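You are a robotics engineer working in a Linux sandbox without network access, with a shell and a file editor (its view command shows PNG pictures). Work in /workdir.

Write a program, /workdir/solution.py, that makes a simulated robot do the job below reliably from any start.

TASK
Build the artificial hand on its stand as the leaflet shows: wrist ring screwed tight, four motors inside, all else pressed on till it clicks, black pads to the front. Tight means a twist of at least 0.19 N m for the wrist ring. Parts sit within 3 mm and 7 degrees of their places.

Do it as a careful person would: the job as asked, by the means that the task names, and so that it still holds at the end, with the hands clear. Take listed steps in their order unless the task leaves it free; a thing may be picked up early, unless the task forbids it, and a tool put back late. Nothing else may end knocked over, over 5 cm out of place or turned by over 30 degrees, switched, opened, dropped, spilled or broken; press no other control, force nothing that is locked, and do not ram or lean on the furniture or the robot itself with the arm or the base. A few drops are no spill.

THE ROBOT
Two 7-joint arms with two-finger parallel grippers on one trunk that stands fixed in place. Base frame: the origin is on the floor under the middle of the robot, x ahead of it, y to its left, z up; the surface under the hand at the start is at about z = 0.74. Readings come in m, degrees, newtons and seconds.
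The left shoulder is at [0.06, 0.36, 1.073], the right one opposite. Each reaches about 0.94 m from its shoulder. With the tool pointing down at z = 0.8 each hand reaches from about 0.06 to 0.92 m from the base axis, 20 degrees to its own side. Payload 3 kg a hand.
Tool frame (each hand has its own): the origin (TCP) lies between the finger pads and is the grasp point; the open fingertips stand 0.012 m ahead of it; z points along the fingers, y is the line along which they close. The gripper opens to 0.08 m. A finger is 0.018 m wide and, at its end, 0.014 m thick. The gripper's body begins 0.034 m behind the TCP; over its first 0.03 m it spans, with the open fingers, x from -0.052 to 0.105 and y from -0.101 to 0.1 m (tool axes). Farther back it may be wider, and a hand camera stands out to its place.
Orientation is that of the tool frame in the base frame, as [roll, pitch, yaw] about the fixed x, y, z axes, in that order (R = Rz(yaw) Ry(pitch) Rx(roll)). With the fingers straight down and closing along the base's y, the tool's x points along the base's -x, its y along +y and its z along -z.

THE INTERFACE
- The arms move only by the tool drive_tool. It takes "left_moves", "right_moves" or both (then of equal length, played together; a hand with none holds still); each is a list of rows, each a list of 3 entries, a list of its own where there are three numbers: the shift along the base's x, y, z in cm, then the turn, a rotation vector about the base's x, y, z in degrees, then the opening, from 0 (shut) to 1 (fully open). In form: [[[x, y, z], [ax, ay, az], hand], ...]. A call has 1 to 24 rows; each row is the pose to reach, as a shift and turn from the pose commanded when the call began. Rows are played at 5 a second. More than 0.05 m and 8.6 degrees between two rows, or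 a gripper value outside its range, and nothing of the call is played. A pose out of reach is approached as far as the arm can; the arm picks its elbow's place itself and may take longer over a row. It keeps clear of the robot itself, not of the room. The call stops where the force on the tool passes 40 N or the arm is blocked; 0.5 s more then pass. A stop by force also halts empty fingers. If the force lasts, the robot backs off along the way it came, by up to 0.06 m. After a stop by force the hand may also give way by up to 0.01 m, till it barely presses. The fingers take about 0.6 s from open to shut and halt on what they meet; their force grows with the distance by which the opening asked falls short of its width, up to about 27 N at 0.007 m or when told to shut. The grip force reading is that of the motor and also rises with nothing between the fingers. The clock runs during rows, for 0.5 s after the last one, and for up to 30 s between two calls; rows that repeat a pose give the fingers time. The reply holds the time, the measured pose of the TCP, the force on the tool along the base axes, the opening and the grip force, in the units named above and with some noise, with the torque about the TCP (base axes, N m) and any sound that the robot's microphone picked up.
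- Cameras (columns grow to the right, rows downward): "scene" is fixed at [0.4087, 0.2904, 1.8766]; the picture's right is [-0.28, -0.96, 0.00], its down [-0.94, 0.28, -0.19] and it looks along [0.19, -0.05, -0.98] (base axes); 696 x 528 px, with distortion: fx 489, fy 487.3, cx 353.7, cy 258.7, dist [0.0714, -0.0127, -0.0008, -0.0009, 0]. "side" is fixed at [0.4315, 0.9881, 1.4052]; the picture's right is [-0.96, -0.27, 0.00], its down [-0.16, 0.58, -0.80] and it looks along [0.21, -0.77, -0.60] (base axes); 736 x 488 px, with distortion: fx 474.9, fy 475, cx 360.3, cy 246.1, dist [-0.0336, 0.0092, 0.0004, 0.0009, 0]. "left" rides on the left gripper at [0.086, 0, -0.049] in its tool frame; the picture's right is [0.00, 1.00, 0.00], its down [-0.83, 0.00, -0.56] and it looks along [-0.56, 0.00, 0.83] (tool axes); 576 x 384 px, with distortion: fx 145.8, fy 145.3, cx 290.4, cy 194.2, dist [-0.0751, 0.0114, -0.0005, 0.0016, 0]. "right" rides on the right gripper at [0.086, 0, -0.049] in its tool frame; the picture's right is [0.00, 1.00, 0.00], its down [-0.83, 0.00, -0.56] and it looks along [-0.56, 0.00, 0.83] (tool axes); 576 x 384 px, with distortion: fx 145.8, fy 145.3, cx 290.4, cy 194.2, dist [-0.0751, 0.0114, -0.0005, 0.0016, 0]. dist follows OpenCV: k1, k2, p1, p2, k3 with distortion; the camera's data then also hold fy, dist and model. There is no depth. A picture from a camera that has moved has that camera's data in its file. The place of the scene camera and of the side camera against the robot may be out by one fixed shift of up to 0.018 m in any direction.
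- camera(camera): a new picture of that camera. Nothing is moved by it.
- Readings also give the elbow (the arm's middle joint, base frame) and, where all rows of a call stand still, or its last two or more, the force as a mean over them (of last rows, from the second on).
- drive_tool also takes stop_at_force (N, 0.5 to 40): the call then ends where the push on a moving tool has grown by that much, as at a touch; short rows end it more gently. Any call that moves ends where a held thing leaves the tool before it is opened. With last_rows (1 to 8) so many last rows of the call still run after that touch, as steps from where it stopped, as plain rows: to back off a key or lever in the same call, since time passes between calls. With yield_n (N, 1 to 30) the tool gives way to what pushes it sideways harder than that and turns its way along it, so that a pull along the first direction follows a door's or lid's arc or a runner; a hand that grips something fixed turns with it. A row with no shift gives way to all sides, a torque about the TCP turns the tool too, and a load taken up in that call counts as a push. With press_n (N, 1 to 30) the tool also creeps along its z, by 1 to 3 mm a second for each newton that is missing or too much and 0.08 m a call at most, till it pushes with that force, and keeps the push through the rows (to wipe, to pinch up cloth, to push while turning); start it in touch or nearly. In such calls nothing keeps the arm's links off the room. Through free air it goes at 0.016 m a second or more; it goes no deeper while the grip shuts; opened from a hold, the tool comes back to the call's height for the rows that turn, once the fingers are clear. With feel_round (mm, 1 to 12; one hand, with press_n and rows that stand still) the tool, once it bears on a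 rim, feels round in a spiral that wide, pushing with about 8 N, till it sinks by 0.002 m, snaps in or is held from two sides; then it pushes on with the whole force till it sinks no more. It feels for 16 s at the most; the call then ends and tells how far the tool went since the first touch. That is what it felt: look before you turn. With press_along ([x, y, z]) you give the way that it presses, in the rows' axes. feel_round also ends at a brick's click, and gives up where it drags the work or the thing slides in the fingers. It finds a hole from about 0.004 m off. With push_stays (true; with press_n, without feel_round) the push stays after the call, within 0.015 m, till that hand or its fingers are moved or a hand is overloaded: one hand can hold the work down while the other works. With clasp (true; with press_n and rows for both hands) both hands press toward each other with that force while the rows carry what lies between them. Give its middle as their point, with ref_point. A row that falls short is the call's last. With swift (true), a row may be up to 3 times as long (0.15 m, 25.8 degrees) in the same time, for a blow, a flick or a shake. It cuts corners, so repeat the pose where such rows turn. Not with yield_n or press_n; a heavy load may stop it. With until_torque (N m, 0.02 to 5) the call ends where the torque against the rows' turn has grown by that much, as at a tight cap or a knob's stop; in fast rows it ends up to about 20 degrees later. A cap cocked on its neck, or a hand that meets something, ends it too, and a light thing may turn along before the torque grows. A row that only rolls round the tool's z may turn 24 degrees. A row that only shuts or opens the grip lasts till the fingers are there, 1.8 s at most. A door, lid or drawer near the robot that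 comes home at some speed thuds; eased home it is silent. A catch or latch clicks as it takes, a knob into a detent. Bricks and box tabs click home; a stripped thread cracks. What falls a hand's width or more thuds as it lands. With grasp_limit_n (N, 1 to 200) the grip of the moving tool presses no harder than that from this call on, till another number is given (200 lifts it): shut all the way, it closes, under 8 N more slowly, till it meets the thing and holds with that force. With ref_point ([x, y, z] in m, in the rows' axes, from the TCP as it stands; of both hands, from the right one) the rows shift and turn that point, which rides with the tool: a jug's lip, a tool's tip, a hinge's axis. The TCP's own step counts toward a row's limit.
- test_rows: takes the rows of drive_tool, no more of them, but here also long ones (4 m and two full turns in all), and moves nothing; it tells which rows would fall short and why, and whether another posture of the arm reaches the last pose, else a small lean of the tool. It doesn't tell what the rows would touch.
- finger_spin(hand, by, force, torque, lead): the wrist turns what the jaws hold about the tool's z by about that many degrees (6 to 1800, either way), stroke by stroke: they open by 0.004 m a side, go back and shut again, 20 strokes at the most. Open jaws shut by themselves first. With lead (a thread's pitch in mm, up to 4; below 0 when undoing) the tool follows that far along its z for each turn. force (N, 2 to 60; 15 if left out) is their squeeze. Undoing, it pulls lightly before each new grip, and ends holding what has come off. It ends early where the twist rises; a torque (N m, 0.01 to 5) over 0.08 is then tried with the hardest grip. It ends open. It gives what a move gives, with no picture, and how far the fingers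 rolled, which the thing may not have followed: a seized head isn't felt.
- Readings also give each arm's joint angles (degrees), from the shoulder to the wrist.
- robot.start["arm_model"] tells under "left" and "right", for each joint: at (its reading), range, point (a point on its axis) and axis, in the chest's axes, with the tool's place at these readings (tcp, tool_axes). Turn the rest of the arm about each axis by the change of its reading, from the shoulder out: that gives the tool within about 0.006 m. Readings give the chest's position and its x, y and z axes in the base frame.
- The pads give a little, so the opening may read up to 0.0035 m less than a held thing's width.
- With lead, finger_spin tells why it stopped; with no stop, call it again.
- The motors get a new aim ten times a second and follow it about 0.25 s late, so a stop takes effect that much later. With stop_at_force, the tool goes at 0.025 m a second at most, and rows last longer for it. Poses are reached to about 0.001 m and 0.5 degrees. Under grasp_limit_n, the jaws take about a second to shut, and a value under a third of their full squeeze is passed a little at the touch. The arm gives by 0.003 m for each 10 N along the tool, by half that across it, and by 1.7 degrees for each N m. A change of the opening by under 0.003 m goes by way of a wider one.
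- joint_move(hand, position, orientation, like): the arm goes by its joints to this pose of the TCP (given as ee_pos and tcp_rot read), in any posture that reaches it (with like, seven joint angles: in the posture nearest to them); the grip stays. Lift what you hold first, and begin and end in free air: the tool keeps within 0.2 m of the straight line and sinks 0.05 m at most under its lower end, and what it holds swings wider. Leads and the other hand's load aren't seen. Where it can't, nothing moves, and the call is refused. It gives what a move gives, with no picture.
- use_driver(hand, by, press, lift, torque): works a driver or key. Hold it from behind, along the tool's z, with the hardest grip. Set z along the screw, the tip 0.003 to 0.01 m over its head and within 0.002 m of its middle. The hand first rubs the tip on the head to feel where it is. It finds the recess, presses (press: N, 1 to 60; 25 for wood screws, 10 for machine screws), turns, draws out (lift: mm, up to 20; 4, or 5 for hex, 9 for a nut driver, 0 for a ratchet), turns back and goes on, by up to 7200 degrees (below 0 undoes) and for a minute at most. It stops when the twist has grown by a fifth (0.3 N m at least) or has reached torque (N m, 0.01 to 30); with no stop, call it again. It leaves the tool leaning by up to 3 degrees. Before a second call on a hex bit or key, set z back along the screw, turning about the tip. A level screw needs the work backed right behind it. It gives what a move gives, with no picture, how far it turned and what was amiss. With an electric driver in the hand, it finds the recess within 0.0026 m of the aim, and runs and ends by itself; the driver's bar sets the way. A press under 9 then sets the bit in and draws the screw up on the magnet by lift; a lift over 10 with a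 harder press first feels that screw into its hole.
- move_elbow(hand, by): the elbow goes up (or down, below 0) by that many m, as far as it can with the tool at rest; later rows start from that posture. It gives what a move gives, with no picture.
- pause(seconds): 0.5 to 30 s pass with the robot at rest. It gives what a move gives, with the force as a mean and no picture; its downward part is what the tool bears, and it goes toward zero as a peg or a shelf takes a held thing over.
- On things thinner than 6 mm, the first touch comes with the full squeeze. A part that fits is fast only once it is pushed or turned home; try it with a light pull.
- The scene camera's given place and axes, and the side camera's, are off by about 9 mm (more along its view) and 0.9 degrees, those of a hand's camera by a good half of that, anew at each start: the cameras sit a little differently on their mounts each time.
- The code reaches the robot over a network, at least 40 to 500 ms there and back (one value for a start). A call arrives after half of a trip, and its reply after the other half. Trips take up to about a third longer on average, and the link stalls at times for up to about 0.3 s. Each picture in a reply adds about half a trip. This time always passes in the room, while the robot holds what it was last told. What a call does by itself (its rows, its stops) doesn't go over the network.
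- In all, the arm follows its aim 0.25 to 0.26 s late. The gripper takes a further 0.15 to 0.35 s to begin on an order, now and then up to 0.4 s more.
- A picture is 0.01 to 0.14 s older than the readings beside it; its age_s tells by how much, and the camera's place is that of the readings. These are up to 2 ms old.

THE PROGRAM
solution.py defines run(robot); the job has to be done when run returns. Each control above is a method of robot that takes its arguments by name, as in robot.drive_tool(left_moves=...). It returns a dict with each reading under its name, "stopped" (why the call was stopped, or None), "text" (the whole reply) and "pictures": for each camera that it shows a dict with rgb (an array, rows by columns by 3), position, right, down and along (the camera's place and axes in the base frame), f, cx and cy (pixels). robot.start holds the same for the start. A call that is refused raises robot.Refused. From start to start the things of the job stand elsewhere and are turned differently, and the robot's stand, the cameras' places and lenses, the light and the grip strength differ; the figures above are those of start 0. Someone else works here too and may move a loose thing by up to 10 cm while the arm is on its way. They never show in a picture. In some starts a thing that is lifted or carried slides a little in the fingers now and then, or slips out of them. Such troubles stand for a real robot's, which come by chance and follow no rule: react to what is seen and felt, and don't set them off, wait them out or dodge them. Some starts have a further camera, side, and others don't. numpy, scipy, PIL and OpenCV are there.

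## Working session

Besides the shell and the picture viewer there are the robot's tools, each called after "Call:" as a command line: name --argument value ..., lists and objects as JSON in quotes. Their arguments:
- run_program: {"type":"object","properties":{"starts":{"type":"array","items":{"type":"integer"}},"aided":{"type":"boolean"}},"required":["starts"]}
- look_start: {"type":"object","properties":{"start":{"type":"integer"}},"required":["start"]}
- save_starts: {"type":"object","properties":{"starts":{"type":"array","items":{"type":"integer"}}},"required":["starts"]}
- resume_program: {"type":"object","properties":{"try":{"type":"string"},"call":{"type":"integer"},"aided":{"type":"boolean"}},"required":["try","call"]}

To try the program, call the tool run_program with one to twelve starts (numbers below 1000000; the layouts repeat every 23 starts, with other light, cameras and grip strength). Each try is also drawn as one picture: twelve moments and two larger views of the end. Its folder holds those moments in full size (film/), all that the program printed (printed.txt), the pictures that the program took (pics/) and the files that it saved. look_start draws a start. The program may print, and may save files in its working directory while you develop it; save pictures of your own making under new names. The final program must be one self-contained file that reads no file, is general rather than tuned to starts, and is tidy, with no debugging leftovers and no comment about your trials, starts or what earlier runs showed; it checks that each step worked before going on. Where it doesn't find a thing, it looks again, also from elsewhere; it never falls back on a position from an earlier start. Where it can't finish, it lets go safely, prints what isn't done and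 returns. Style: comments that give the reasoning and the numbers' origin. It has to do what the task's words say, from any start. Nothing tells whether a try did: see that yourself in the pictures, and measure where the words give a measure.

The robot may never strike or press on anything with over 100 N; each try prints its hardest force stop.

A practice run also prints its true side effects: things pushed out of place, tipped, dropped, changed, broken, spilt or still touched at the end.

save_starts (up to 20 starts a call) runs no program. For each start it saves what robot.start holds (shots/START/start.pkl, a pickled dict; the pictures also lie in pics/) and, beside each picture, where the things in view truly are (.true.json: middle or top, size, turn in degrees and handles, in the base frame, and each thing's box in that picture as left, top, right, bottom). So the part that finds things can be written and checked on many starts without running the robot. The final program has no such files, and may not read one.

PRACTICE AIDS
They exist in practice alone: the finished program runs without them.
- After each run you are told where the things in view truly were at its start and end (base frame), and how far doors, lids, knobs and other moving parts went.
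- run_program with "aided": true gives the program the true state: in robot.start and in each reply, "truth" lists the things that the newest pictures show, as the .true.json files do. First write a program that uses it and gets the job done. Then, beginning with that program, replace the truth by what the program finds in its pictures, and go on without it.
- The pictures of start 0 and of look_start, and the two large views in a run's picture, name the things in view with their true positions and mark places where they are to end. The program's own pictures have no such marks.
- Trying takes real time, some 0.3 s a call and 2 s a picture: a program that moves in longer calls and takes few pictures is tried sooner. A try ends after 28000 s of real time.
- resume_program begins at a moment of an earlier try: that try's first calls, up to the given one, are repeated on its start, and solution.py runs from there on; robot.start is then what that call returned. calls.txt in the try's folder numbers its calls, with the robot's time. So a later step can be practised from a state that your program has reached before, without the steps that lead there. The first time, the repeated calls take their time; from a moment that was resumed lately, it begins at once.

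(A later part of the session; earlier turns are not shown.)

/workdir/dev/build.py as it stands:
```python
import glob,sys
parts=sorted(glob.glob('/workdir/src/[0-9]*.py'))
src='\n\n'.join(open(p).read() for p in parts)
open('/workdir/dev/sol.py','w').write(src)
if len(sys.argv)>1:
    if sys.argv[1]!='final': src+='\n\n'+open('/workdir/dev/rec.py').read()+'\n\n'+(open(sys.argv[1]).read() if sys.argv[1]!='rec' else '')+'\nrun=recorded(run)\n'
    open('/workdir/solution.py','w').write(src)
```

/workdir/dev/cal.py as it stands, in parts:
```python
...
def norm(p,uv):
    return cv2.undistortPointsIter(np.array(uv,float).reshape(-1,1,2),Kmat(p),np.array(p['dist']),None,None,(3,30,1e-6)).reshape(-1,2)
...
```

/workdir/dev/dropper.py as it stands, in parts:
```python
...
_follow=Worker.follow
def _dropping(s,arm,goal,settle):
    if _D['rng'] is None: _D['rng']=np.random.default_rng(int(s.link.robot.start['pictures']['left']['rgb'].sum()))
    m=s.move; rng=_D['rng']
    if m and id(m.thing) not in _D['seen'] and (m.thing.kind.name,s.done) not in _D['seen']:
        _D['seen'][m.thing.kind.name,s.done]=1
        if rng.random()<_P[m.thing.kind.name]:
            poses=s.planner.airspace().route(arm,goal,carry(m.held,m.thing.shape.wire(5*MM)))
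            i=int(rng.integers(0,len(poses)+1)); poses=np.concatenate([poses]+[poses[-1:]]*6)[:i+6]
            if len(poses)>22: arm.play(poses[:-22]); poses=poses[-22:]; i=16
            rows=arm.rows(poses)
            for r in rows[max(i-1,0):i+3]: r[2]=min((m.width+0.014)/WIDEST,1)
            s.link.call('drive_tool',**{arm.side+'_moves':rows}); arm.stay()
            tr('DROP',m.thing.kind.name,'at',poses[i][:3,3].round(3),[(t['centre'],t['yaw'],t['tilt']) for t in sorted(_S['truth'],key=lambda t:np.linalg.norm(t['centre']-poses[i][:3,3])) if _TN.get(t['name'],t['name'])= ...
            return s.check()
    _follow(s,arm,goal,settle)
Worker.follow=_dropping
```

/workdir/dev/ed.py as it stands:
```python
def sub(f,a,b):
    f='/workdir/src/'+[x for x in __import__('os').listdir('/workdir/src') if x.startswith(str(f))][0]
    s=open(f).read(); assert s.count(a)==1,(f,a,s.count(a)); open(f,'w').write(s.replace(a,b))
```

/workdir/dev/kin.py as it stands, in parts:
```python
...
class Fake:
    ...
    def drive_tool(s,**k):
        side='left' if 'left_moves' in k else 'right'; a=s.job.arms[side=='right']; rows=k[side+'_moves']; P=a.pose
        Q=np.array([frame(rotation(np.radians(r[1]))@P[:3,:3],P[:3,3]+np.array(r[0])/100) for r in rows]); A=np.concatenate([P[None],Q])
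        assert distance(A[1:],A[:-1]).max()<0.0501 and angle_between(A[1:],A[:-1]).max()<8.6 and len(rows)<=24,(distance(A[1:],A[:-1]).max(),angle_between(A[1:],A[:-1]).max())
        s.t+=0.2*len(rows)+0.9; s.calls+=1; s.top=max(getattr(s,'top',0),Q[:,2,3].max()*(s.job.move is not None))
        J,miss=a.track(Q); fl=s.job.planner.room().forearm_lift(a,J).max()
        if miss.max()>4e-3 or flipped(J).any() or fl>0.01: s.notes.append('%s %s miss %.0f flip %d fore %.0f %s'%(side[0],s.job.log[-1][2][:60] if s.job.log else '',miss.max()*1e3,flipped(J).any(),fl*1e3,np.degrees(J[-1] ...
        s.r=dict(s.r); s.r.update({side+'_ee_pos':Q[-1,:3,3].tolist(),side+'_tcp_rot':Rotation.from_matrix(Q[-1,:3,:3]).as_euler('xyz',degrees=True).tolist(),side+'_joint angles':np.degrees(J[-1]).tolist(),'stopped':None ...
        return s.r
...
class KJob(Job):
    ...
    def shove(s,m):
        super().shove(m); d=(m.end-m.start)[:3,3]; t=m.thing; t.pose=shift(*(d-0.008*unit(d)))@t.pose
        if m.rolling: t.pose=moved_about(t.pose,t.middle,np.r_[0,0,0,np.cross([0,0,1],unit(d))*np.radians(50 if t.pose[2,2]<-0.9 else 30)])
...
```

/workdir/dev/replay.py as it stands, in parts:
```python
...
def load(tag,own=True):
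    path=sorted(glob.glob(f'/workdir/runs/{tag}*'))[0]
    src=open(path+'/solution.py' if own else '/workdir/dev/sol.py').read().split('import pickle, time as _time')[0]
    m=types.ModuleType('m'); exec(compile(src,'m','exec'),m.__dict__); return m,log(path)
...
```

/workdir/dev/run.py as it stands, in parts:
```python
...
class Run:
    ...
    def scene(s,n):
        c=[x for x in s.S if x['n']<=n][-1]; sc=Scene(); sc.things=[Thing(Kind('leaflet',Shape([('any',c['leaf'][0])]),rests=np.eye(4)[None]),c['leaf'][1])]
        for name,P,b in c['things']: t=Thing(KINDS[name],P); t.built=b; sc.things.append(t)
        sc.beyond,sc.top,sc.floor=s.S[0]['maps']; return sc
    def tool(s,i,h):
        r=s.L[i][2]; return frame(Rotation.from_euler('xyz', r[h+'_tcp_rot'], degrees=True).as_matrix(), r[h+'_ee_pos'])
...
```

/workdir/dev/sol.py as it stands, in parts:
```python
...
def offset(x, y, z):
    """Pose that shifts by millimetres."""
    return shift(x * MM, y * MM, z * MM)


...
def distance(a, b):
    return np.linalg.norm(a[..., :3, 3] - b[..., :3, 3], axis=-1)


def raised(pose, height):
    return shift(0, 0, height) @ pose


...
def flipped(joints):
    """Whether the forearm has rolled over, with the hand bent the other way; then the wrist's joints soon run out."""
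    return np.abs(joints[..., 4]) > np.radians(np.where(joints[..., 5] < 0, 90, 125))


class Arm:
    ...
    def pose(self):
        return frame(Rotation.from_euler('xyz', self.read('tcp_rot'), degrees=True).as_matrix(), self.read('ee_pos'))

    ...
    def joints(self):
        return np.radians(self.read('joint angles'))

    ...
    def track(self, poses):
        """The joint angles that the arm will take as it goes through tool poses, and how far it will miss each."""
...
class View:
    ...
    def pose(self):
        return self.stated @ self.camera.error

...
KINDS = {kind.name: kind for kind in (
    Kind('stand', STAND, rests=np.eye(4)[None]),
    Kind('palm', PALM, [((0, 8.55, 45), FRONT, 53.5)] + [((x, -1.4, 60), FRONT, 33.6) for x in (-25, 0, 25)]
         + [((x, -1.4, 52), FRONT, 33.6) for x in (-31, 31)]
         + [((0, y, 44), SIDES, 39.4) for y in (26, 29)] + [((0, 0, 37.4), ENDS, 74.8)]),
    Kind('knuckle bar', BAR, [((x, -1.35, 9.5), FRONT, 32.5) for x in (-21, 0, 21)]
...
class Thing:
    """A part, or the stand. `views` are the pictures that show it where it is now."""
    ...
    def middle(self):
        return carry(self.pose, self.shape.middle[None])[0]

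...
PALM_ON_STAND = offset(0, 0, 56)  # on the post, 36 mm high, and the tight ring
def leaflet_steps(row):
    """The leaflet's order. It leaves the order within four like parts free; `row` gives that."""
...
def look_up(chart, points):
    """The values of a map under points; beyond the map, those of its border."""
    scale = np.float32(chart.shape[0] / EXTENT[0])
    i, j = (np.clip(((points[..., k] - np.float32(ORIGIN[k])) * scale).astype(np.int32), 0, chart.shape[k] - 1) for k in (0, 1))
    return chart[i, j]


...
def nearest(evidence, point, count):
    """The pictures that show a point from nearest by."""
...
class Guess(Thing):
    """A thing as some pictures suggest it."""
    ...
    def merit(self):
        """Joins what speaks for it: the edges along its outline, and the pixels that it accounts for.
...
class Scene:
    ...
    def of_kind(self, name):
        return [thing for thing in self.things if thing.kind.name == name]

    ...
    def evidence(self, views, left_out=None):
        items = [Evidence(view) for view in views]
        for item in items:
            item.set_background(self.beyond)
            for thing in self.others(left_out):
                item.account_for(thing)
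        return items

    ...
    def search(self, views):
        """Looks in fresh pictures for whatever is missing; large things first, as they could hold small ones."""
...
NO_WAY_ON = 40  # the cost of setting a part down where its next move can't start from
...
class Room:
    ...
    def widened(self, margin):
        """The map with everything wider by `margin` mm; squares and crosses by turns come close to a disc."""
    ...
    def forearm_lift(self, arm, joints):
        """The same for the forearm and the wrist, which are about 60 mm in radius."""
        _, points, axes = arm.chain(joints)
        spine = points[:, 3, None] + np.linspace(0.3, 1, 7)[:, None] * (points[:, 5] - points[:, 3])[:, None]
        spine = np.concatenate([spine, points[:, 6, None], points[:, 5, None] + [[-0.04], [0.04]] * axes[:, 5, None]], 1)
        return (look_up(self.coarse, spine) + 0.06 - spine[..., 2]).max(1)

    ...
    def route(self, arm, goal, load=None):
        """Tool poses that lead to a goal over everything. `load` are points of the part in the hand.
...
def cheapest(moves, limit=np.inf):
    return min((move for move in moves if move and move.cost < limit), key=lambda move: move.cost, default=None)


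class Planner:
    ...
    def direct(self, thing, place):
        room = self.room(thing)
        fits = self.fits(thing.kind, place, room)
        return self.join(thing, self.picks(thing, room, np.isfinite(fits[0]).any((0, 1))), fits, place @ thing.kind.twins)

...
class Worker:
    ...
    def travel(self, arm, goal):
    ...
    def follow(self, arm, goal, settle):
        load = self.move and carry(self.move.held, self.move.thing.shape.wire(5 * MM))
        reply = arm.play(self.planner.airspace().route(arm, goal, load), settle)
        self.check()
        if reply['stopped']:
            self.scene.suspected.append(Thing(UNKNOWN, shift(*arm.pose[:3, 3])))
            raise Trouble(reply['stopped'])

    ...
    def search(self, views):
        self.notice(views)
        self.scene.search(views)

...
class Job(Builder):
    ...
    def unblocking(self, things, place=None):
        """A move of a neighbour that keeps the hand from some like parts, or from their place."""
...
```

```bash
cd /workdir/dev; cat > t.py <<'E'
import pickle,glob,numpy as np
for d in sorted(glob.glob('/workdir/runs/02[5-8]_*')):
    try: f=open(d+'/log.pkl','rb')
    except: continue
    J=[]
    while True:
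        try: n,k,r=pickle.load(f)
        except Exception: break
        if n=='drive_tool':
            h='left' if 'left_moves' in k else 'right'; J.append(r[h+'_joint angles'])
    J=np.array(J); m=J[:,1]>35
    print(d[-11:],len(J),np.percentile(J[m,2],[0,5,50,95,100]).round())
E
python t.py
```

```text
026_start26 30 [-18.  -8.  11.  30.  31.]
026_start29 398 [-26.  -1.  24.  55. 130.]
026_start32 265 [-127.  -83.    2.   27.   32.]
026_start36 319 [-22.  -8.  13.  44.  50.]
026_start38 45 [-23. -22.  -1.  28.  33.]
026_start40 71 [-49. -31. -10.  23.  31.]
026_start41 359 [-66. -36.   8.  37.  52.]
026_start46 271 [-23. -18.   6.  30.  49.]
027_start24 335 [-14.  -3.  16.  61.  72.]
027_start26 255 [-78. -60.   7.  29.  32.]
027_start30 288 [-25.  -5.  14.  38.  43.]
027_start38 201 [-21. -14.   7.  32.  47.]
027_start40 341 [-31.  -7.  12.  29.  35.]
027_start46 301 [-16.  -9.  11.  32.  49.]
028_start26 259 [-21. -10.  19.  49.  58.]
028_start31 420 [-24. -12.  12.  39.  54.]
028_start34 253 [-19. -17.   8.  28.  36.]
028_start35 171 [-52. -44.  10.  29.  31.]
028_start37 287 [-33. -27.   5.  29.  38.]
028_start39 438 [-44. -33.  -5.  33.  50.]
```

```bash
cd /workdir/dev; python - <<'E'
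from ed import sub
sub(20,'''        """Whether the shoulder or the wrist has flipped over, or a joint other than the elbow is at its end."""
        return (flipped(self.joints) or np.abs(self.joints[[0, 2]]).max() > np.radians(95)
''','''        """Whether the shoulder or the wrist has flipped, the elbow has drifted aside, or another joint is at its end."""
        return (flipped(self.joints) or (np.abs(self.joints[[0, 2]]) > np.radians([95, 38])).any()
''')
sub(60,"flips = flipped(joints).any() and not arm.wound","flips = flipped(joints).any() and not flipped(arm.joints)")
sub(70,"abs(arm.joints[2]) > np.radians(40)","abs(arm.joints[2]) > np.radians(15)")
sub(70,'''        move = cheapest(self.planner.direct(thing, place) for thing in things)
        if move:
            return move, True
        move = (cheapest(map(self.staging, things), NO_WAY_ON) or self.unblocking(things, place)
''','''        direct = cheapest(self.planner.direct(thing, place) for thing in things)
        if direct:  # one that has failed twice before is tried from another spot
            tries = sum(arm is direct.arm and distance(tool, direct.pick) < 0.03 for arm, tool in self.planner.failures)
            move = tries > 1 and cheapest(map(self.staging, things), NO_WAY_ON)
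            return (move, False) if move else (direct, True)
        move = (cheapest(map(self.staging, things), NO_WAY_ON) or self.unblocking(things, place)
''')
E
python build.py; export OMP_NUM_THREADS=1; (python kin.py 0 0 1 2 3 4 5 6 7 8 9 10 > k1.log 2>&1 &) ; python kin.py 0 21 11 12 13 14 15 16 17 18 19 20 22 > k2.log 2>&1; sleep 20; cat k1.log k2.log
```

```text
0 done 18 stagings 4 worst 7.9 robot s 519 calls 247 cpu 21 top 1.02 jm 3
1 done 18 stagings 5 worst 4.2 robot s 548 calls 255 cpu 17 top 1.02 jm 7
2 done 18 stagings 2 worst 12.9 robot s 469 calls 222 cpu 16 top 1.03 jm 2
3 done 18 stagings 8 worst 3.3 robot s 611 calls 293 cpu 34 top 1.02 jm 0
4 done 18 stagings 5 worst 4.1 robot s 545 calls 256 cpu 31 top 1.02 jm 1
5 done 18 stagings 3 worst 10.6 robot s 488 calls 232 cpu 30 top 1.03 jm 4
6 done 18 stagings 7 worst 7.2 robot s 607 calls 284 cpu 39 top 1.02 jm 3
7 done 18 stagings 4 worst 3.4 robot s 518 calls 246 cpu 35 top 1.02 jm 1
8 done 18 stagings 5 worst 5.5 robot s 536 calls 254 cpu 33 top 1.02 jm 2
9 done 18 stagings 2 worst 3.4 robot s 469 calls 221 cpu 20 top 1.02 jm 2 
      ! l l finger link [0.69 0.53] z90 pick -6/30 o12 put -150/60 o12 miss 0 flip 0 fore 13 [  50.   86.  -57.   95.    9.  -11. -108.] 
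      ! l l finger link [0.69 0.53] z90 pick -6/30 o12 put -150/60 o12 miss 0 flip 0 fore 13 [  50.   86.  -57.   95.    9.  -11. -108.] 
      ! l l finger link [0.69 0.53] z90 pick -6/30 o12 put -150/60 o12 miss 0 flip 0 fore 13 [  50.   86.  -57.   95.    9.  -11. -108.]
10 done 18 stagings 4 worst 4.0 robot s 502 calls 241 cpu 26 top 1.03 jm 2
21 done 18 stagings 4 worst 3.3 robot s 516 calls 242 cpu 22 top 1.02 jm 2 
      ! l l fingertip [0.77 0.01] z0 pick -120/9 o20 put -90/9 o16 tcp miss 0 flip 0 fore 47 [ 13.  63.  20.  65. -23.  46. -84.] 
      ! l l fingertip [0.77 0.01] z0 pick -120/9 o20 put -90/9 o16 tcp miss 0 flip 0 fore 67 [ 14.  67.  19.  63. -23.  44. -84.] 
      ! l l fingertip [0.77 0.01] z0 pick -120/9 o20 put -90/9 o16 tcp miss 0 flip 0 fore 64 [ 13.  64.  20.  65. -23.  46. -84.]
11 done 18 stagings 2 worst 6.2 robot s 434 calls 210 cpu 12 top 1.02 jm 3
12 done 18 stagings 2 worst 7.4 robot s 477 calls 224 cpu 16 top 1.02 jm 2
13 done 18 stagings 5 worst 3.5 robot s 530 calls 253 cpu 24 top 1.02 jm 3
14 done 18 stagings 4 worst 3.3 robot s 506 calls 240 cpu 19 top 1.02 jm 2
15 done 18 stagings 2 worst 5.5 robot s 454 calls 218 cpu 24 top 1.03 jm 0
16 done 18 stagings 6 worst 3.7 robot s 556 calls 265 cpu 36 top 1.02 jm 4
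17 done 18 stagings 6 worst 3.9 robot s 565 calls 267 cpu 41 top 1.02 jm 2
18 done 18 stagings 6 worst 5.6 robot s 575 calls 266 cpu 39 top 1.03 jm 4
19 done 18 stagings 4 worst 5.2 robot s 495 calls 236 cpu 26 top 1.03 jm 2
20 done 18 stagings 4 worst 6.0 robot s 510 calls 243 cpu 22 top 1.03 jm 4
22 done 18 stagings 4 worst 3.5 robot s 515 calls 245 cpu 29 top 1.02 jm 4
```

```bash
cd /workdir/dev; python - <<'E'
from ed import sub
sub(60,'''    @functools.cached_property
    def coarse(self):
        return cv2.dilate(self.widened(12)[::8, ::8].copy(), cv2.getStructuringElement(cv2.MORPH_ELLIPSE, (13, 13)))
''','''    @functools.cached_property
    def coarse(self):
        """Maps in cells of 8 mm with everything wider by 60 mm, and by 92 mm."""
        return [cv2.dilate(self.widened(12)[::8, ::8].copy(), cv2.getStructuringElement(cv2.MORPH_ELLIPSE, (size, size)))
                for size in (13, 21)]
''')
sub(60,'''        """The same for the forearm and the wrist, which are about 60 mm in radius."""
''','''        """By how much the forearm and the wrist, 60 mm in radius, are too low: as they are, and if the elbow drifts aside."""
''')
sub(60,'''        return (look_up(self.coarse, spine) + 0.06 - spine[..., 2]).max(1)
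''','''        return [(look_up(chart, spine) + 0.06 - spine[..., 2]).max(1) for chart in self.coarse]
''')
sub(60,'''            reached &= self.forearm_lift(arm, joints) < 0
''','''            lift, lift_aside = self.forearm_lift(arm, joints)
            reached &= lift < 0
''')
sub(60,'''            costs[near[reached]] = cost[reached]
''','''            cost += np.clip(lift_aside / 0.015, 0, 3)
            costs[near[reached]] = cost[reached]
''')
sub(60,'''    def route(self, arm, goal, load=None):
        """Tool poses that lead to a goal over everything. `load` are points of the part in the hand.

        A part is carried low and over the table, so that it comes to no harm if it slips out.
        """''','''    def route(self, arm, goal, load=None, drop=0):
        """Tool poses that lead over everything to a goal, from which the arm can sink by `drop`.

        `load` are points of the part in the hand. It is carried low and over the table, so that it comes
        to no harm if it slips out.
        """''')
sub(60,'''                joints, misses = arm.track(np.concatenate([rows, goal[None]]))
                lifts = self.forearm_lift(arm, joints)
                heights = heights + np.maximum(lifts[:-1], 0)
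                if lifts.max() < 0:
''','''                joints, misses = arm.track(np.concatenate([rows, [raised(goal, -drop)]]))
                lifts = self.forearm_lift(arm, joints)[0]
                heights = heights + np.maximum(lifts[:-1], 0)
                if lifts[:-1].max() < 0:
''')
sub(70,'''    def travel(self, arm, goal):
        for other in list(self.out):''','''    def travel(self, arm, tool, hover=0):
        """Brings a hand to `hover` above a tool pose."""
        goal = raised(tool, hover)
        for other in list(self.out):''')
sub(70,'''        self.follow(arm, goal, 2)
''','''        self.follow(arm, goal, 2, hover)
''')
sub(70,'''    def follow(self, arm, goal, settle):''','''    def follow(self, arm, goal, settle=0, drop=0):''')
sub(70,'''route(arm, goal, load), settle)''','''route(arm, goal, load, drop), settle)''')
sub(70,'''            self.follow(arm, goal, 0)''','''            self.follow(arm, goal)''')
sub(70,'''self.travel(arm, raised(planned @ entry, hover))''','''self.travel(arm, planned @ entry, hover)''')
sub(70,'''self.travel(arm, raised(shove.start, hover))''','''self.travel(arm, shove.start, hover)''')
sub(70,'''self.travel(arm, raised(move.put, 0.025))''','''self.travel(arm, move.put, 0.025)''')
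sub(70,'''self.travel(arm, raised(move.put, step.depth + 0.011))''','''self.travel(arm, move.put, step.depth + 0.011)''')
E
sed -i 's/forearm_lift(a,J).max()/forearm_lift(a,J)[0].max()/' kin.py
sed -i 's/def _dropping(s,arm,goal,settle):/def _dropping(s,arm,goal,settle=0,drop=0):/; s/_follow(s,arm,goal,settle)/_follow(s,arm,goal,settle,drop)/' dropper.py
grep -n "forearm_lift\|\.coarse" *.py | grep -v ^sol
python build.py; export OMP_NUM_THREADS=1; (python kin.py 0 0 1 2 3 4 5 6 7 8 9 10 > k1.log 2>&1 &) ; python kin.py 0 21 11 12 13 14 15 16 17 18 19 20 22 > k2.log 2>&1; sleep 20; cat k1.log k2.log
```

```text
e.py:89:                heights = heights + np.maximum(self.forearm_lift(arm, joints), 0)
e.py:95:                lifts = self.forearm_lift(arm, joints)
kin.py:14:        J,miss=a.track(Q); fl=s.job.planner.room().forearm_lift(a,J)[0].max()
0 done 18 stagings 4 worst 7.9 robot s 518 calls 246 cpu 33 top 1.02 jm 3
1 done 18 stagings 5 worst 4.2 robot s 536 calls 254 cpu 27 top 1.02 jm 4
2 done 18 stagings 2 worst 14.3 robot s 471 calls 223 cpu 26 top 1.03 jm 5
3 done 18 stagings 8 worst 3.4 robot s 602 calls 290 cpu 51 top 1.02 jm 0
4 done 18 stagings 5 worst 5.8 robot s 544 calls 256 cpu 40 top 1.02 jm 1
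5 done 18 stagings 3 worst 10.6 robot s 486 calls 232 cpu 35 top 1.03 jm 4
6 done 18 stagings 7 worst 7.2 robot s 607 calls 283 cpu 35 top 1.02 jm 5
7 done 18 stagings 4 worst 3.3 robot s 518 calls 247 cpu 38 top 1.02 jm 1
8 done 18 stagings 5 worst 8.5 robot s 533 calls 253 cpu 36 top 1.02 jm 4
9 done 18 stagings 2 worst 4.0 robot s 463 calls 221 cpu 23 top 1.02 jm 2
10 done 18 stagings 4 worst 5.1 robot s 507 calls 243 cpu 31 top 1.03 jm 0
21 done 18 stagings 4 worst 3.5 robot s 508 calls 240 cpu 35 top 1.02 jm 2
11 done 18 stagings 2 worst 8.2 robot s 434 calls 210 cpu 19 top 1.02 jm 3
12 done 18 stagings 2 worst 7.4 robot s 476 calls 224 cpu 24 top 1.03 jm 2
13 done 18 stagings 5 worst 3.5 robot s 532 calls 254 cpu 36 top 1.02 jm 3
14 done 18 stagings 4 worst 3.3 robot s 509 calls 242 cpu 27 top 1.02 jm 2
15 done 18 stagings 2 worst 6.5 robot s 450 calls 217 cpu 30 top 1.03 jm 0
16 done 18 stagings 6 worst 3.7 robot s 551 calls 264 cpu 41 top 1.02 jm 6
17 done 18 stagings 6 worst 3.9 robot s 562 calls 266 cpu 37 top 1.02 jm 1
18 done 18 stagings 6 worst 5.6 robot s 578 calls 267 cpu 40 top 1.03 jm 4
19 done 18 stagings 4 worst 5.2 robot s 500 calls 239 cpu 30 top 1.03 jm 3
20 done 18 stagings 4 worst 6.2 robot s 513 calls 242 cpu 25 top 1.03 jm 3
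22 done 18 stagings 4 worst 3.5 robot s 513 calls 245 cpu 32 top 1.02 jm 4
```

```bash
cd /workdir/dev; cat drops.py; cat replay.py; cat run.py; cat tr.sh
```

```text
"drops.py verbose from to [kind]: planner completeness for parts dropped at random"
from kin import *
import io,contextlib
_C={}
def scene_of(st):
    if st not in _C: link,arms,cams,V,sc=cached(st); _C[st]=(link.robot.start,sc); [setattr(t,'views',[]) for t in sc.things]
    start,s0=_C[st]; sc=Scene(); sc.floor,sc.top,sc.beyond=s0.floor,s0.top,s0.beyond; sc.things=[Thing(t.kind,t.pose.copy()) for t in s0.things]; return start,sc
def setup(seed,only=None):
    rng=np.random.default_rng(seed); st=int(rng.choice([0,2,3,4,5,6,7,9,12,13,17,19,22])); start,sc=scene_of(st)
    R=Fake(start); j=KJob(R); R.job=j; j.scene=j.planner.scene=sc; j.log=[]; j.gone=[]; j.cur=None
    for c in j.cameras.values(): c.shoot=NoView
    stand=sc.of_kind('stand')[0]; j.origin=stand.pose@PALM_ON_STAND
    name=only or rng.choice([n for n in KINDS if n!='stand']); ks=[i for i,s in enumerate(j.steps) if s.kind.name==name]; k=int(rng.choice(ks))
    for s in j.steps[:k]:
        t=[t for t in sc.loose if t.kind is s.kind][0]; t.pose=j.origin@s.place; t.built=True
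    j.done=k; t=[t for t in sc.loose if t.kind.name==name][0]
    for o in list(sc.loose):  # those in the way were moved before
        if o is not t and np.linalg.norm((o.middle-stand.middle)[:2])<0.13: sc.things.remove(o)
        o.cleared=True
    low=Room(sc.floor,[Thing(Kind('plate',Shape([('any',rod(0,12,59.5,sides=40))]),rests=np.eye(4)[None]),stand.pose)])
    while True:
        r=rng.integers(len(t.kind.rests)); a=rng.uniform(0,2*np.pi); d=rng.uniform(0.03,0.2)
        P=shift(*(stand.pose[:3,3]+d*np.array([np.cos(a),np.sin(a),0])))@about('z',rng.uniform(0,360))@t.kind.rests[r]
        base=look_up(low.widened(0),P[:3,3]+P[:3,:3]@t.shape.middle); P=raised(P,base-TABLE); t.pose=P
        if low.lift(P[None],t.kind.skin[0],0)[0]<1e-3 and not any(overlap(t,o) or (o.shape.depth_inside(carry(inverse(o.pose)@P,t.kind.skin[0]))>0).any() for o in sc.others(t)): break
    return j,R,t,ks[ks.index(k):],f'{seed} L{st} {name} k{k} rest{r} d{d:.3f} at {t.middle[:2].round(3)} rel {(carry(inverse(stand.pose),t.middle[None])[0][:2]*1e3).round()}'
def trial(seed,verbose,only=None):
    j,R,t,ks,tag=setup(seed,only); t0=time.time(); ok=True; out=io.StringIO()
    with contextlib.redirect_stdout(out):
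        try:
            for a in j.arms: j.park(a)
            for k in ks:
                j.carry_out(j.steps[k]); j.done+=1
                if t.built: break
        except Trouble as e: ok=False
    mine=[d for f,c,d in j.log if t.kind.name in d]
    print('ok  ' if ok else 'FAIL',tag,'moves',len(j.log)-(j.done-ks[0]),'shoves',sum('SHOVE' in d for d in mine),'skews',sum('SKEW' in d for d in mine),'cpu %.0f'%(time.time()-t0),set(out.getvalue().splitlines()) or '',*['\n      ! '+n for n in R.notes],flush=True)
    if verbose:
        for f,c,d in j.log: print('    ',d)
    return j
if __name__=='__main__':
    for seed in range(int(sys.argv[2]),int(sys.argv[3])): trial(seed,int(sys.argv[1]),*sys.argv[4:])
"runs the program that made a try against the try's logged replies"
import sys,os,glob,types,pickle,numpy as np
sys.path.insert(0,'/workdir/dev')
from data import log
class End(BaseException): pass
class Tape:
    class Refused(Exception): pass
    def __init__(s,L,stop=None): s.L=L; s.start=L[0][2]; s.n=0; s.stop=stop or len(L)-1
    def __getattr__(s,name):
        def call(**k):
            if s.n>=s.stop: raise End
            s.n+=1; n,kk,r=s.L[s.n]
            if n!=name: print('DIVERGED',s.n,n,name); raise End
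            return r
        return call
def load(tag,own=True):
    path=sorted(glob.glob(f'/workdir/runs/{tag}*'))[0]
    src=open(path+'/solution.py' if own else '/workdir/dev/sol.py').read().split('import pickle, time as _time')[0]
    m=types.ModuleType('m'); exec(compile(src,'m','exec'),m.__dict__); return m,log(path)
def play(m,L,stop=None):
    T=m.tape=Tape(L,stop); job=m.job=m.Job(T)
    try: job.run()
    except End: pass
    except m.Trouble as t: print('trouble',t)
    return job
"loading a full run"
from data import *
def states(path):
    out=[]
    with open(path+'/states.pkl','rb') as f:
        while True:
            try: out.append(pickle.load(f))
            except (EOFError,pickle.UnpicklingError): return out
class Run:
    def __init__(s,tag):
        s.path=sorted(glob.glob(f'/workdir/runs/{tag}*'))[0]; s.L=L=log(s.path); s.S=states(s.path)
        R=Replay(L); s.link=link=Link(R); s.arms={h:Arm(link,h) for h in('left','right')}; s.cams={h:Camera(a) for h,a in s.arms.items()}; s.V={}
        for i,(n,k,r) in enumerate(L):
            if 'left_ee_pos' in r: link.readings=r
            if n=='camera' and k['camera'] in s.cams: R.i=i; s.V[i]=s.cams[k['camera']].shoot()
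        if s.S:
            for c,e,col in zip(s.cams.values(),s.S[0]['err'],s.S[0]['col']): c.error=e; c.table_colour=col
    def scene(s,n):
        c=[x for x in s.S if x['n']<=n][-1]; sc=Scene(); sc.things=[Thing(Kind('leaflet',Shape([('any',c['leaf'][0])]),rests=np.eye(4)[None]),c['leaf'][1])]
        for name,P,b in c['things']: t=Thing(KINDS[name],P); t.built=b; sc.things.append(t)
        sc.beyond,sc.top,sc.floor=s.S[0]['maps']; return sc
    def tool(s,i,h):
        r=s.L[i][2]; return frame(Rotation.from_euler('xyz', r[h+'_tcp_rot'], degrees=True).as_matrix(), r[h+'_ee_pos'])
    def crop(s,i,scale=4,box=(236,170,346,300)):
        im=s.V[i].rgb[box[1]:box[3],box[0]:box[2]]; im=cv2.resize(im,None,fx=scale,fy=scale,interpolation=cv2.INTER_CUBIC); im=np.clip(255*(im/255.)**0.7,0,255).astype(np.uint8)
        cv2.putText(im,str(i),(2,14),0,0.5,(255,255,0),1); return im
#!/bin/bash
sed -e 's/ose now lies on the row.s line, as far along as the tool got/TOUCH/; s/the left tool went since the first touch/went/; s/the right tool went since the first touch/went/; s/; the commanded pose is now the measured one//; s/stop_at_force/sf/; s/ None//g; s/ \[\]//g; s/      \. drive//; s/est-true/E/g; s/  */ /g' /workdir/runs/$1*/trace.txt | cut -c1-200
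```

```bash
cd /workdir/dev; export OMP_NUM_THREADS=1; (timeout 550 python drops.py 0 0 24 'knuckle bar' > k1.log 2>&1 &) ; timeout 550 python drops.py 0 100 116 'wrist ring' > k2.log 2>&1; timeout 300 python drops.py 0 200 216 palm > k3.log 2>&1; sleep 1; cut -c1-220 k1.log k2.log k3.log
```

```text
ok   0 L19 knuckle bar k6 rest0 d0.177 at [0.839 0.318] rel [-158.   80.] moves 0 shoves 0 skews 0 cpu 1 
ok   1 L7 knuckle bar k6 rest1 d0.171 at [0.609 0.239] rel [ -79. -151.] moves 2 shoves 1 skews 0 cpu 6 
ok   2 L17 knuckle bar k6 rest1 d0.168 at [0.759 0.321] rel [-161.  -50.] moves 8 shoves 2 skews 0 cpu 48 {'knuckle bar: the left arm has no way there'}
ok   3 L17 knuckle bar k6 rest0 d0.166 at [0.824 0.326] rel [-166.   14.] moves 0 shoves 0 skews 0 cpu 1 
ok   4 L13 knuckle bar k6 rest5 d0.196 at [0.565 0.096] rel [  14. -195.] moves 3 shoves 2 skews 0 cpu 26 
FAIL 5 L12 knuckle bar k6 rest4 d0.118 at [0.802 0.05 ] rel [110.  42.] moves 2 shoves 2 skews 0 cpu 22 {'knuckle bar: no way to grip it was found'}
ok   6 L6 knuckle bar k6 rest2 d0.145 at [0.713 0.003] rel [107. -97.] moves 2 shoves 1 skews 0 cpu 6 
FAIL 7 L22 knuckle bar k6 rest3 d0.162 at [0.89  0.063] rel [ 98. 129.] moves 0 shoves 0 skews 0 cpu 15 {'knuckle bar: no way to grip it was found'}
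FAIL 8 L13 knuckle bar k6 rest1 d0.084 at [0.844 0.103] rel [ 7. 84.] moves 0 shoves 0 skews 0 cpu 19 {'knuckle bar: no way to grip it was found'}
FAIL 9 L6 knuckle bar k6 rest4 d0.104 at [0.913 0.127] rel [-17. 103.] moves 0 shoves 0 skews 0 cpu 12 {'knuckle bar: no way to grip it was found'}
ok   10 L17 knuckle bar k6 rest5 d0.171 at [0.855 0.325] rel [-165.   45.] moves 3 shoves 2 skews 0 cpu 15 
ok   11 L2 knuckle bar k6 rest0 d0.132 at [0.628 0.161] rel [  -1. -132.] moves 0 shoves 0 skews 0 cpu 1 
ok   12 L9 knuckle bar k6 rest3 d0.144 at [0.778 0.303] rel [-143.   18.] moves 1 shoves 0 skews 0 cpu 4 
FAIL 13 L19 knuckle bar k6 rest2 d0.105 at [0.851 0.212] rel [-52.  91.] moves 0 shoves 0 skews 0 cpu 15 {'knuckle bar: no way to grip it was found'}
ok   14 L2 knuckle bar k6 rest4 d0.149 at [0.664 0.275] rel [-115.  -95.] moves 1 shoves 0 skews 0 cpu 5 
FAIL 15 L22 knuckle bar k6 rest4 d0.089 at [0.796 0.079] rel [81. 35.] moves 1 shoves 1 skews 0 cpu 19 {'knuckle bar: no way to grip it was found'}
ok   16 L9 knuckle bar k6 rest4 d0.148 at [0.843 0.282] rel [-122.   83.] moves 4 shoves 2 skews 0 cpu 9 
ok   100 L13 wrist ring k0 rest2 d0.129 at [0.671 0.016] rel [ 93. -89.] moves 2 shoves 0 skews 0 cpu 4 
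ok   101 L5 wrist ring k0 rest2 d0.163 at [0.656 0.286] rel [-127. -103.] moves 2 shoves 0 skews 0 cpu 4 
ok   102 L6 wrist ring k0 rest0 d0.182 at [0.633 0.151] rel [ -41. -177.] moves 0 shoves 0 skews 0 cpu 1 
ok   103 L9 wrist ring k0 rest2 d0.093 at [0.813 0.083] rel [76. 53.] moves 3 shoves 0 skews 0 cpu 4 
ok   104 L13 wrist ring k0 rest1 d0.155 at [ 0.764 -0.045] rel [155.   4.] moves 1 shoves 0 skews 0 cpu 2 
ok   105 L4 wrist ring k0 rest1 d0.046 at [0.806 0.107] rel [ 2. 46.] moves 1 shoves 0 skews 1 cpu 3 
ok   106 L9 wrist ring k0 rest0 d0.085 at [0.815 0.225] rel [-65.  55.] moves 0 shoves 0 skews 0 cpu 1 
ok   107 L2 wrist ring k0 rest1 d0.115 at [0.646 0.176] rel [ -17. -114.] moves 1 shoves 0 skews 0 cpu 2  
      ! r l wrist ring [0.65 0.09] z0 pick -75/0 o12 put -60/0 o12 tcp miss 1 flip 1 fore -63 [ -3.  18.  21. 125. -12.  33. -84.]
ok   108 L0 wrist ring k0 rest2 d0.111 at [0.859 0.161] rel [-50.  99.] moves 2 shoves 0 skews 0 cpu 4 
ok   109 L9 wrist ring k0 rest1 d0.200 at [0.567 0.107] rel [  53. -193.] moves 1 shoves 0 skews 0 cpu 2 
ok   110 L9 wrist ring k0 rest2 d0.151 at [0.609 0.148] rel [  12. -151.] moves 2 shoves 0 skews 0 cpu 4 
ok   111 L7 wrist ring k0 rest0 d0.116 at [0.816 0.262] rel [-101.   57.] moves 0 shoves 0 skews 0 cpu 1 
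ok   112 L3 wrist ring k0 rest0 d0.166 at [0.852 0.023] rel [138.  92.] moves 1 shoves 0 skews 0 cpu 2 
ok   113 L4 wrist ring k0 rest2 d0.114 at [0.874 0.109] rel [  1. 114.] moves 2 shoves 0 skews 0 cpu 4 
ok   114 L3 wrist ring k0 rest2 d0.104 at [0.825 0.241] rel [-81.  65.] moves 2 shoves 0 skews 0 cpu 4 
ok   115 L12 wrist ring k0 rest2 d0.123 at [0.662 0.086] rel [ 74. -98.] moves 2 shoves 0 skews 0 cpu 4 
ok   200 L0 palm k1 rest6 d0.093 at [0.846 0.145] rel [-34.  86.] moves 1 shoves 0 skews 0 cpu 5 
ok   201 L4 palm k1 rest10 d0.113 at [0.65  0.084] rel [  26. -110.] moves 1 shoves 0 skews 0 cpu 27 {'palm: the left arm has no way there'}
ok   202 L3 palm k1 rest3 d0.169 at [0.602 0.219] rel [ -59. -158.] moves 1 shoves 0 skews 0 cpu 3 
ok   203 L5 palm k1 rest6 d0.135 at [0.848 0.057] rel [103.  87.] moves 2 shoves 0 skews 0 cpu 16 
ok   204 L13 palm k1 rest5 d0.135 at [ 0.811 -0.015] rel [125.  51.] moves 2 shoves 0 skews 0 cpu 15 
ok   205 L9 palm k1 rest9 d0.170 at [0.783 0.328] rel [-168.   24.] moves 1 shoves 0 skews 0 cpu 9  
      ! l l palm [0.78 0.33] z89 pick -111/39 o46 put -90/50 o46 tcp[1 miss 0 flip 0 fore 12 [ 11.  52.   2.  84. -54.  51. -62.] 
      ! l l palm [0.78 0.33] z89 pick -111/39 o46 put -90/50 o46 tcp[1 miss 0 flip 0 fore 12 [ 11.  52.   2.  84. -54.  51. -62.]
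ok   206 L7 palm k1 rest9 d0.200 at [0.608 0.289] rel [-129. -152.] moves 1 shoves 0 skews 0 cpu 11 
ok   207 L2 palm k1 rest8 d0.200 at [ 0.656 -0.01 ] rel [ 170. -105.] moves 0 shoves 0 skews 0 cpu 1 
ok   208 L19 palm k1 rest9 d0.174 at [ 0.803 -0.009] rel [169.  43.] moves 0 shoves 0 skews 0 cpu 1 
ok   209 L13 palm k1 rest8 d0.159 at [ 0.751 -0.049] rel [159.  -9.] moves 0 shoves 0 skews 0 cpu 1  
      ! l l palm [ 0.75 -0.05] z62 pick -104/52 o46 put -90/10 o46 tcp miss 0 flip 0 fore 18 [   7.   70.   26.   60.   33.   56. -108.] 
      ! l l palm [ 0.75 -0.05] z62 pick -104/52 o46 put -90/10 o46 tcp miss 0 flip 0 fore 18 [   7.   70.   26.   60.   33.   56. -108.]
FAIL 210 L4 palm k1 rest0 d0.178 at [0.917 0.026] rel [ 84. 157.] moves 1 shoves 1 skews 0 cpu 19 {'palm: no way to grip it was found'}
ok   211 L3 palm k1 rest6 d0.144 at [0.618 0.137] rel [  23. -142.] moves 2 shoves 0 skews 0 cpu 18 
ok   212 L0 palm k1 rest6 d0.112 at [0.729 0.218] rel [-108.  -31.] moves 1 shoves 0 skews 0 cpu 3 
ok   213 L3 palm k1 rest7 d0.099 at [0.733 0.065] rel [ 95. -28.] moves 2 shoves 0 skews 0 cpu 18  
      ! l l palm [0.73 0.07] z90 pick -174/3 o5 put 28/3 o5 tcp[ 6. -7 miss 0 flip 0 fore 14 [ 42.  35. -17. 119.  16.  26.  42.]
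ok   214 L0 palm k1 rest1 d0.194 at [ 0.85  -0.061] rel [172.  89.] moves 3 shoves 0 skews 0 cpu 17 
ok   215 L19 palm k1 rest1 d0.182 at [0.771 0.342] rel [-182.   12.] moves 1 shoves 0 skews 0 cpu 12 
```

```bash
cd /workdir/dev; pkill -f drops.py; ./tr.sh 028_start31 | awk '$1>=88 && $1<=135'; echo; ./tr.sh 028_start39 | awk '$1>=108 && $1<=150'; echo;  ./tr.sh 028_start39 | awk '$1>=385 && $1<=425'
```

```text
 88 279.0 let go E [ 0.2 -0.3 0. ] yaw -126.0 tilt 0.0/0
 88 279.0 MOVE l palm [0.851 0.406 0.777] z0 pick -103/5 o12 put -90/5 o12 tcp[ 1. -1. 69.] w34 c1.2 -> [0.76 0.16 0.796]
 90 282.0 confirm moved [ 0.4 0.2 -0. -0. -0. -0.3] E [ 0.6 -1.2 0.4] yaw -0.4 tilt 0.0/0
 92 285.4 {'sf': 4} pos [842.9 419.9 809. ] F [-0.4, 0.0, 1.2] w 46.4 
 95 288.5 held moved [ 0.1 0.3 -0.2 -0.2 0. -0.2] E [ 0.2 -1. -1. ] yaw 0.4 tilt 0.4/1 | plan E [-0.1 -0.7 -0.7] yaw 0.6 tilt 0.2/1
 95 288.5 picked w 33.6
 97 294.5 DROP palm at [0.758 0.159 0.898]
 97 294.5 !! travel the palm slipped out
 97 294.5 !! lower_onto the palm slipped out
 97 294.5 !! press_on the palm slipped out
 105 311.4 search found missing ['palm']
 111 330.4 {} pos [718.1 251.3 841.3] F [-4.8, -0.2, -0.4] w 77.7 after the stop) 
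 111 330.4 !! travel stopped in row 10 (left hand): the force on the tool passed its limit at 46 N (the readings are from after the stop)
 112 331.7 {} pos [715.1 248.3 840.6] F [-4.9, -0.6, -1.8] w 75.6 after the stop) 
 112 331.7 !! travel stopped in row 3 (left hand): the force on the tool passed its limit at 44 N (the readings are from after the stop)
 112 331.7 search found [('palm', [0.72, 0.067, 0.797], '?')] missing
 113 336.1 {} pos [716.2 190.5 857.4] F [-1.0, 3.8, 1.5] w 80.1 after the stop) 
 113 336.1 !! travel stopped in row 14 (left hand): the force on the tool passed its limit at 54 N (the readings are from after the stop)
 114 337.3 {} pos [717. 188.5 856.4] F [-1.4, 6.0, 0.8] w 80.1 after the stop) 
 114 337.3 !! travel stopped in row 3 (left hand): the force on the tool passed its limit at 46 N (the readings are from after the stop)
 116 342.2 search found missing ['palm']
 117 348.6 parked left [ 46. 47. -24. 84. -4. 51. 91.] [ 8. 13. -25. 105. -0. 82. -18.]

 109 269.9 search found [('knuckle bar', [0.764, -0.074, 0.758], '')] missing
 109 269.9 MOVE l wrist ring [0.671 0.3 0.75 ] z0 pick -85/0 o12 put -60/0 o12 tcp[-0. -0. 16.] w44 c1.2 -> [0.76 0.16 0.776]
 110 279.5 parked right [ 11. 60. 20. 63. -6. 43. -37.] [-17. 13. 2. 104. -6. 82. -14.]
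 112 283.9 confirm moved [ 0.4 -0.5 0. -0. 0. 0.1] E [-0.2 0.8 0. ] yaw 37.9 tilt 0.0/0
 114 287.7 {'sf': 4} pos [671.1 301.8 756.1] F [-0.4, -0.5, 0.0] w 56.1 
 117 291.1 held moved [-0. 0.2 0.4 -0.1 -0. 0. ] E [ 0.3 0.7 -0.1] yaw 83.0 tilt 0.2/0 | plan E [ 0.3 0.9 -0.5] yaw 83.0 tilt 0.2/0
 117 291.1 picked w 45.2
 119 297.8 DROP wrist ring at [0.759 0.161 0.845] [([0.76, 0.16, 0.792], 133.0, 0)]
 119 297.8 !! travel the wrist ring slipped out
 119 297.8 !! lower_onto the wrist ring slipped out
 119 297.8 !! screw_on the wrist ring slipped out
 127 313.9 search found missing ['wrist ring']
 136 340.3 search found missing ['wrist ring']
 137 347.8 parked left [ 46. 40. -30. 103. 27. 45. 82.] [ 19. 16. -37. 104. 3. 83. -20.]

 386 944.4 confirm moved [ 0.5 -1.5 0. 0. 0. -0.1] E [-0.5 0.2 0.4] yaw 0.1 tilt 0.0/0
 388 948.6 {'sf': 4} pos [761. -71.8 757.6] F [0.2, 0.7, 0.1] w 44.3 
 391 951.9 held moved [-0.2 -0. -0.1 -0.1 -0. 0.1] E [-0.2 0.1 0.4] yaw -0.0 tilt 0.5/0 | plan E [-0.4 0.2 0.5] yaw -0.1 tilt 0.5/0
 391 951.9 picked w 32.6
 393 959.0 DROP knuckle bar at [0.759 0.129 0.919] [([0.652, 0.018, 0.756], 149.0, 90)]
 393 959.0 !! travel the knuckle bar slipped out
 393 959.0 !! lower_onto the knuckle bar slipped out
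 393 959.0 !! press_on the knuckle bar slipped out
 401 976.7 search found missing ['knuckle bar']
 409 1001.4 parked left [ 53. 62. -33. 63. 32. 64. 80.] [ 30. 19. -51. 104. 8. 83. -24.]
 411 1006.2 search found [('fingertip', [0.601, -0.001, 0.751], '')] missing
 411 1006.2 search found [('knuckle bar', [0.644, 0.007, 0.754], '?'), ('fingertip', [0.601, -0.001, 0.751], '')] missing
 417 1027.6 parked right [ 33. 43. -2. 106. -14. 13. 24.] [-10. 13. -6. 104. -4. 83. -15.]
 419 1032.8 search found missing ['knuckle bar']
 420 1039.9 parked left [ 41. 43. -9. 104. 44. 20. -64.] [ 29. 18. -49. 104. 7. 83. -23.]
```

```bash
cd /workdir/dev; cat > t.py <<'E'
from run import *
import time
def test(tag,n,name,goal,lo,hi,drop=True):
    R=RR.setdefault(tag,None) or Run(tag); RR[tag]=R
    sc=R.scene(n); k=KINDS[name]
    stand=sc.of_kind('stand')[0]; G=stand.pose@PALM_ON_STAND@goal
    ts=[t for t in sc.things if t.kind is k and not t.built]
    if drop: sc.things.remove(ts[0])
    sc.suspected=[Thing(k,raised(G,h)) for h in (0,.008,.018)]
    V=[v for i,v in R.V.items() if lo<=i<=hi]
    ev=sc.evidence(V)
    for t in sc.suspected:
        g=Guess(k,t.pose,nearest(ev,t.middle,7),sc.things); print('   guess',g.middle.round(4),'support %.2f merit %.2f'%(g.support,g.merit()))
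    b=list(sc.things); t0=time.time(); sc.search(V)
    print(tag,name,len(V),[(t.kind.name,t.middle.round(4),np.degrees(np.arccos(t.pose[2,2].clip(-1,1))).round(),t.doubtful) for t in sc.things if t not in b],'%.0f s'%(time.time()-t0))
    print('   truth',[(t['centre'],t['yaw'],t['tilt']) for t in R.L[max(i for i in R.V if i<=hi)][2]['truth'] if name in t['name']][:2])
RR={}
test('028_start31',96,'palm',np.eye(4),97,101)
test('028_start39',118,'wrist ring',offset(0,0,-20),119,123)
test('028_start39',392,'knuckle bar',offset(0,0,75),393,401)
test('028_start39',392,'knuckle bar',offset(0,0,75),411,419)
E
OMP_NUM_THREADS=1 python t.py; grep -H DROP ../runs/02[6-8]*/trace.txt | cut -c9-150
```

```text
   guess [0.767  0.1456 0.8332] support 0.70 merit 0.37
   guess [0.7676 0.1481 0.8391] support 0.25 merit 0.00
   guess [0.7684 0.1467 0.8518] support 0.16 merit 0.00
028_start31 palm 2 [('palm', array([0.767 , 0.1456, 0.8332]), np.float64(0.0), False)] 1 s
   truth [([0.768, 0.148, 0.834], -90.0, 0)]
   guess [0.76   0.16   0.7876] support 0.45 merit 0.30
   guess [0.7598 0.1604 0.7924] support 0.89 merit 0.69
   guess [0.7598 0.1616 0.8044] support 0.19 merit 0.00
028_start39 wrist ring 2 [('wrist ring', array([0.7598, 0.1604, 0.7924]), np.float64(0.0), False)] 1 s
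   truth [([0.76, 0.16, 0.792], 133.0, 0)]
028_start26/trace.txt: 106  234.6 DROP thumb tip at [ 0.777 -0.031  0.795] []
028_start26/trace.txt: 142  393.4 DROP palm at [0.813 0.279 0.809] [([0.81, 0.283, 0.777], -128.0, 0)]
028_start26/trace.txt: 221  536.3 DROP motor at [0.761 0.236 0.923] [([0.715, 0.304, 0.746], 101.0, 90)]
028_start26/trace.txt: 276  635.5 DROP finger link at [0.822 0.337 0.8  ] [([0.859, 0.331, 0.765], -107.0, 0)]
028_start31/trace.txt:  97  294.5 DROP palm at [0.758 0.159 0.898] []
028_start31/trace.txt: 271  634.8 DROP motor at [0.714 0.373 0.813] [([0.715, 0.374, 0.759], -92.0, 0)]
028_start31/trace.txt: 343  766.0 DROP thumb link at [0.756 0.093 0.878] []
028_start31/trace.txt: 357  787.0 DROP thumb tip at [ 0.587 -0.169  0.797] []
028_start31/trace.txt: 464  998.8 DROP fingertip at [0.671 0.051 0.789] [([0.669, 0.041, 0.763], -13.0, 9)]
028_start31/trace.txt: 528 1122.2 DROP fingertip at [ 0.778 -0.092  0.799] [([0.811, -0.145, 0.749], 31.0, 81)]
028_start34/trace.txt:  81  169.8 DROP wrist ring at [0.759 0.162 0.843] [([0.681, 0.271, 0.75], 70.0, 180)]
028_start35/trace.txt: 171  402.6 DROP knuckle bar at [0.758 0.135 0.916] []
028_start37/trace.txt:  85  291.6 DROP palm at [0.804 0.129 0.876] [([0.792, 0.312, 0.767], -167.0, 91)]
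028_start37/trace.txt: 162  447.4 DROP motor at [0.835 0.405 0.814] [([0.849, 0.447, 0.769], -68.0, 0)]
028_start37/trace.txt: 208  545.3 DROP knuckle bar at [0.758 0.11  0.913] [([0.698, -0.06, 0.752], 122.0, 124)]
028_start39/trace.txt:  67  175.5 DROP palm at [0.643 0.195 0.813] [([0.641, 0.184, 0.778], -151.0, 0)]
028_start39/trace.txt: 100  251.0 DROP knuckle bar at [ 0.787 -0.024  0.784] [([0.761, -0.071, 0.759], 164.0, 1)]
028_start39/trace.txt: 119  297.8 DROP wrist ring at [0.759 0.161 0.845] [([0.76, 0.16, 0.792], 133.0, 0)]
028_start39/trace.txt: 261  672.3 DROP palm at [0.703 0.178 0.842] [([0.663, 0.157, 0.778], 170.0, 29)]
028_start39/trace.txt: 312  797.5 DROP motor at [0.738 0.567 0.827] [([0.736, 0.566, 0.759], -68.0, 0)]
028_start39/trace.txt: 393  959.0 DROP knuckle bar at [0.759 0.129 0.919] [([0.652, 0.018, 0.756], 149.0, 90)]Traceback (most recent call last):
  File "/workdir/dev/t.py", line 20, in <module>
    test('028_start39',392,'knuckle bar',offset(0,0,75),393,401)
    ~~~~^^^^^^^^^^^^^^^^^^^^^^^^^^^^^^^^^^^^^^^^^^^^^^^^^^^^^^^^
  File "/workdir/dev/t.py", line 13, in test
    g=Guess(k,t.pose,nearest(ev,t.middle,7),sc.things); print('   guess',g.middle.round(4),'support %.2f merit %.2f'%(g.support,g.merit()))
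                                                                                                                                ~~~~~~~^^
  File "/workdir/dev/sol.py", line 1163, in merit
    gain, area = np.array([item.gain(self.kind, self.pose[None])[:, 0] for item in self.evidence]).T
    ^^^^^^^^^^
ValueError: not enough values to unpack (expected 2, got 0)
```

```bash
cd /workdir/dev; cat > t.py <<'E'
from run import *
import time
def test(tag,n,name,lo,hi,full=False):
    if tag not in RR: RR.clear(); RR[tag]=Run(tag)
    R=RR[tag]
    sc=R.scene(n); k=KINDS[name]
    stand=sc.of_kind('stand')[0]; O=stand.pose@PALM_ON_STAND
    built=[t for t in sc.things if t.built]
    Gs=[O@s.place for s in leaflet_steps(range(4)) if s.kind is k and all(np.linalg.norm((O@s.place-t.pose)[:3,3])>3e-3 or t.kind is not k for t in built)]
    ts=[t for t in sc.things if t.kind is k and not t.built]
    pk=[i for i in range(n,0,-1) if R.L[i][0]=='camera'][1]; h=R.L[pk][1]['camera']; T=R.tool(pk,h)
    sc.things.remove(min(ts,key=lambda t:np.linalg.norm(t.middle-T[:3,3])))
    V=[v for i,v in R.V.items() if lo<=i<=hi]
    ev=sc.evidence(V); out=[]
    for G in Gs:
      for h in (0,.008,.018):
        t=Thing(k,raised(G,h)); near=nearest(ev,t.middle,7)
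        if near: g=Guess(k,t.pose,near,sc.things); out.append('%.2f/%.2f'%(g.support,g.merit()))
    print(tag,n,name,len(V),*out,flush=True)
    if full:
      b=list(sc.things); t0=time.time(); sc.search(V)
      print('   ',[(t.kind.name,t.middle.round(4),np.degrees(np.arccos(t.pose[2,2].clip(-1,1))).round(),t.doubtful) for t in sc.things if t not in b],'%.0f s'%(time.time()-t0))
RR={}
for tag,n,name in [('26',221,'motor'),('26',276,'finger link'),('31',343,'thumb link'),('31',464,'fingertip'),('34',81,'wrist ring'),('35',171,'knuckle bar'),('37',85,'palm'),('37',208,'knuckle bar'),('39',261,'palm')]:
    test('028_start'+tag,n,name,n,n+9)
test('028_start39',393,'knuckle bar',393,401,True)
test('028_start39',393,'knuckle bar',411,419,True)
E
OMP_NUM_THREADS=1 python t.py
```

```text
Traceback (most recent call last):
  File "/workdir/dev/t.py", line 25, in <module>
    test('028_start'+tag,n,name,n,n+9)
    ~~~~^^^^^^^^^^^^^^^^^^^^^^^^^^^^^^
  File "/workdir/dev/t.py", line 11, in test
    pk=[i for i in range(n,0,-1) if R.L[i][0]=='camera'][1]; h=R.L[pk][1]['camera']; T=R.tool(pk,h)
                                                                                       ~~~~~~^^^^^^
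  File "/workdir/dev/run.py", line 23, in tool
    r=s.L[i][2]; return frame(Rotation.from_euler('xyz', r[h+'_tcp_rot'], degrees=True).as_matrix(), r[h+'_ee_pos'])
                                                         ~^^^^^^^^^^^^^^
KeyError: 'left_tcp_rot'
```

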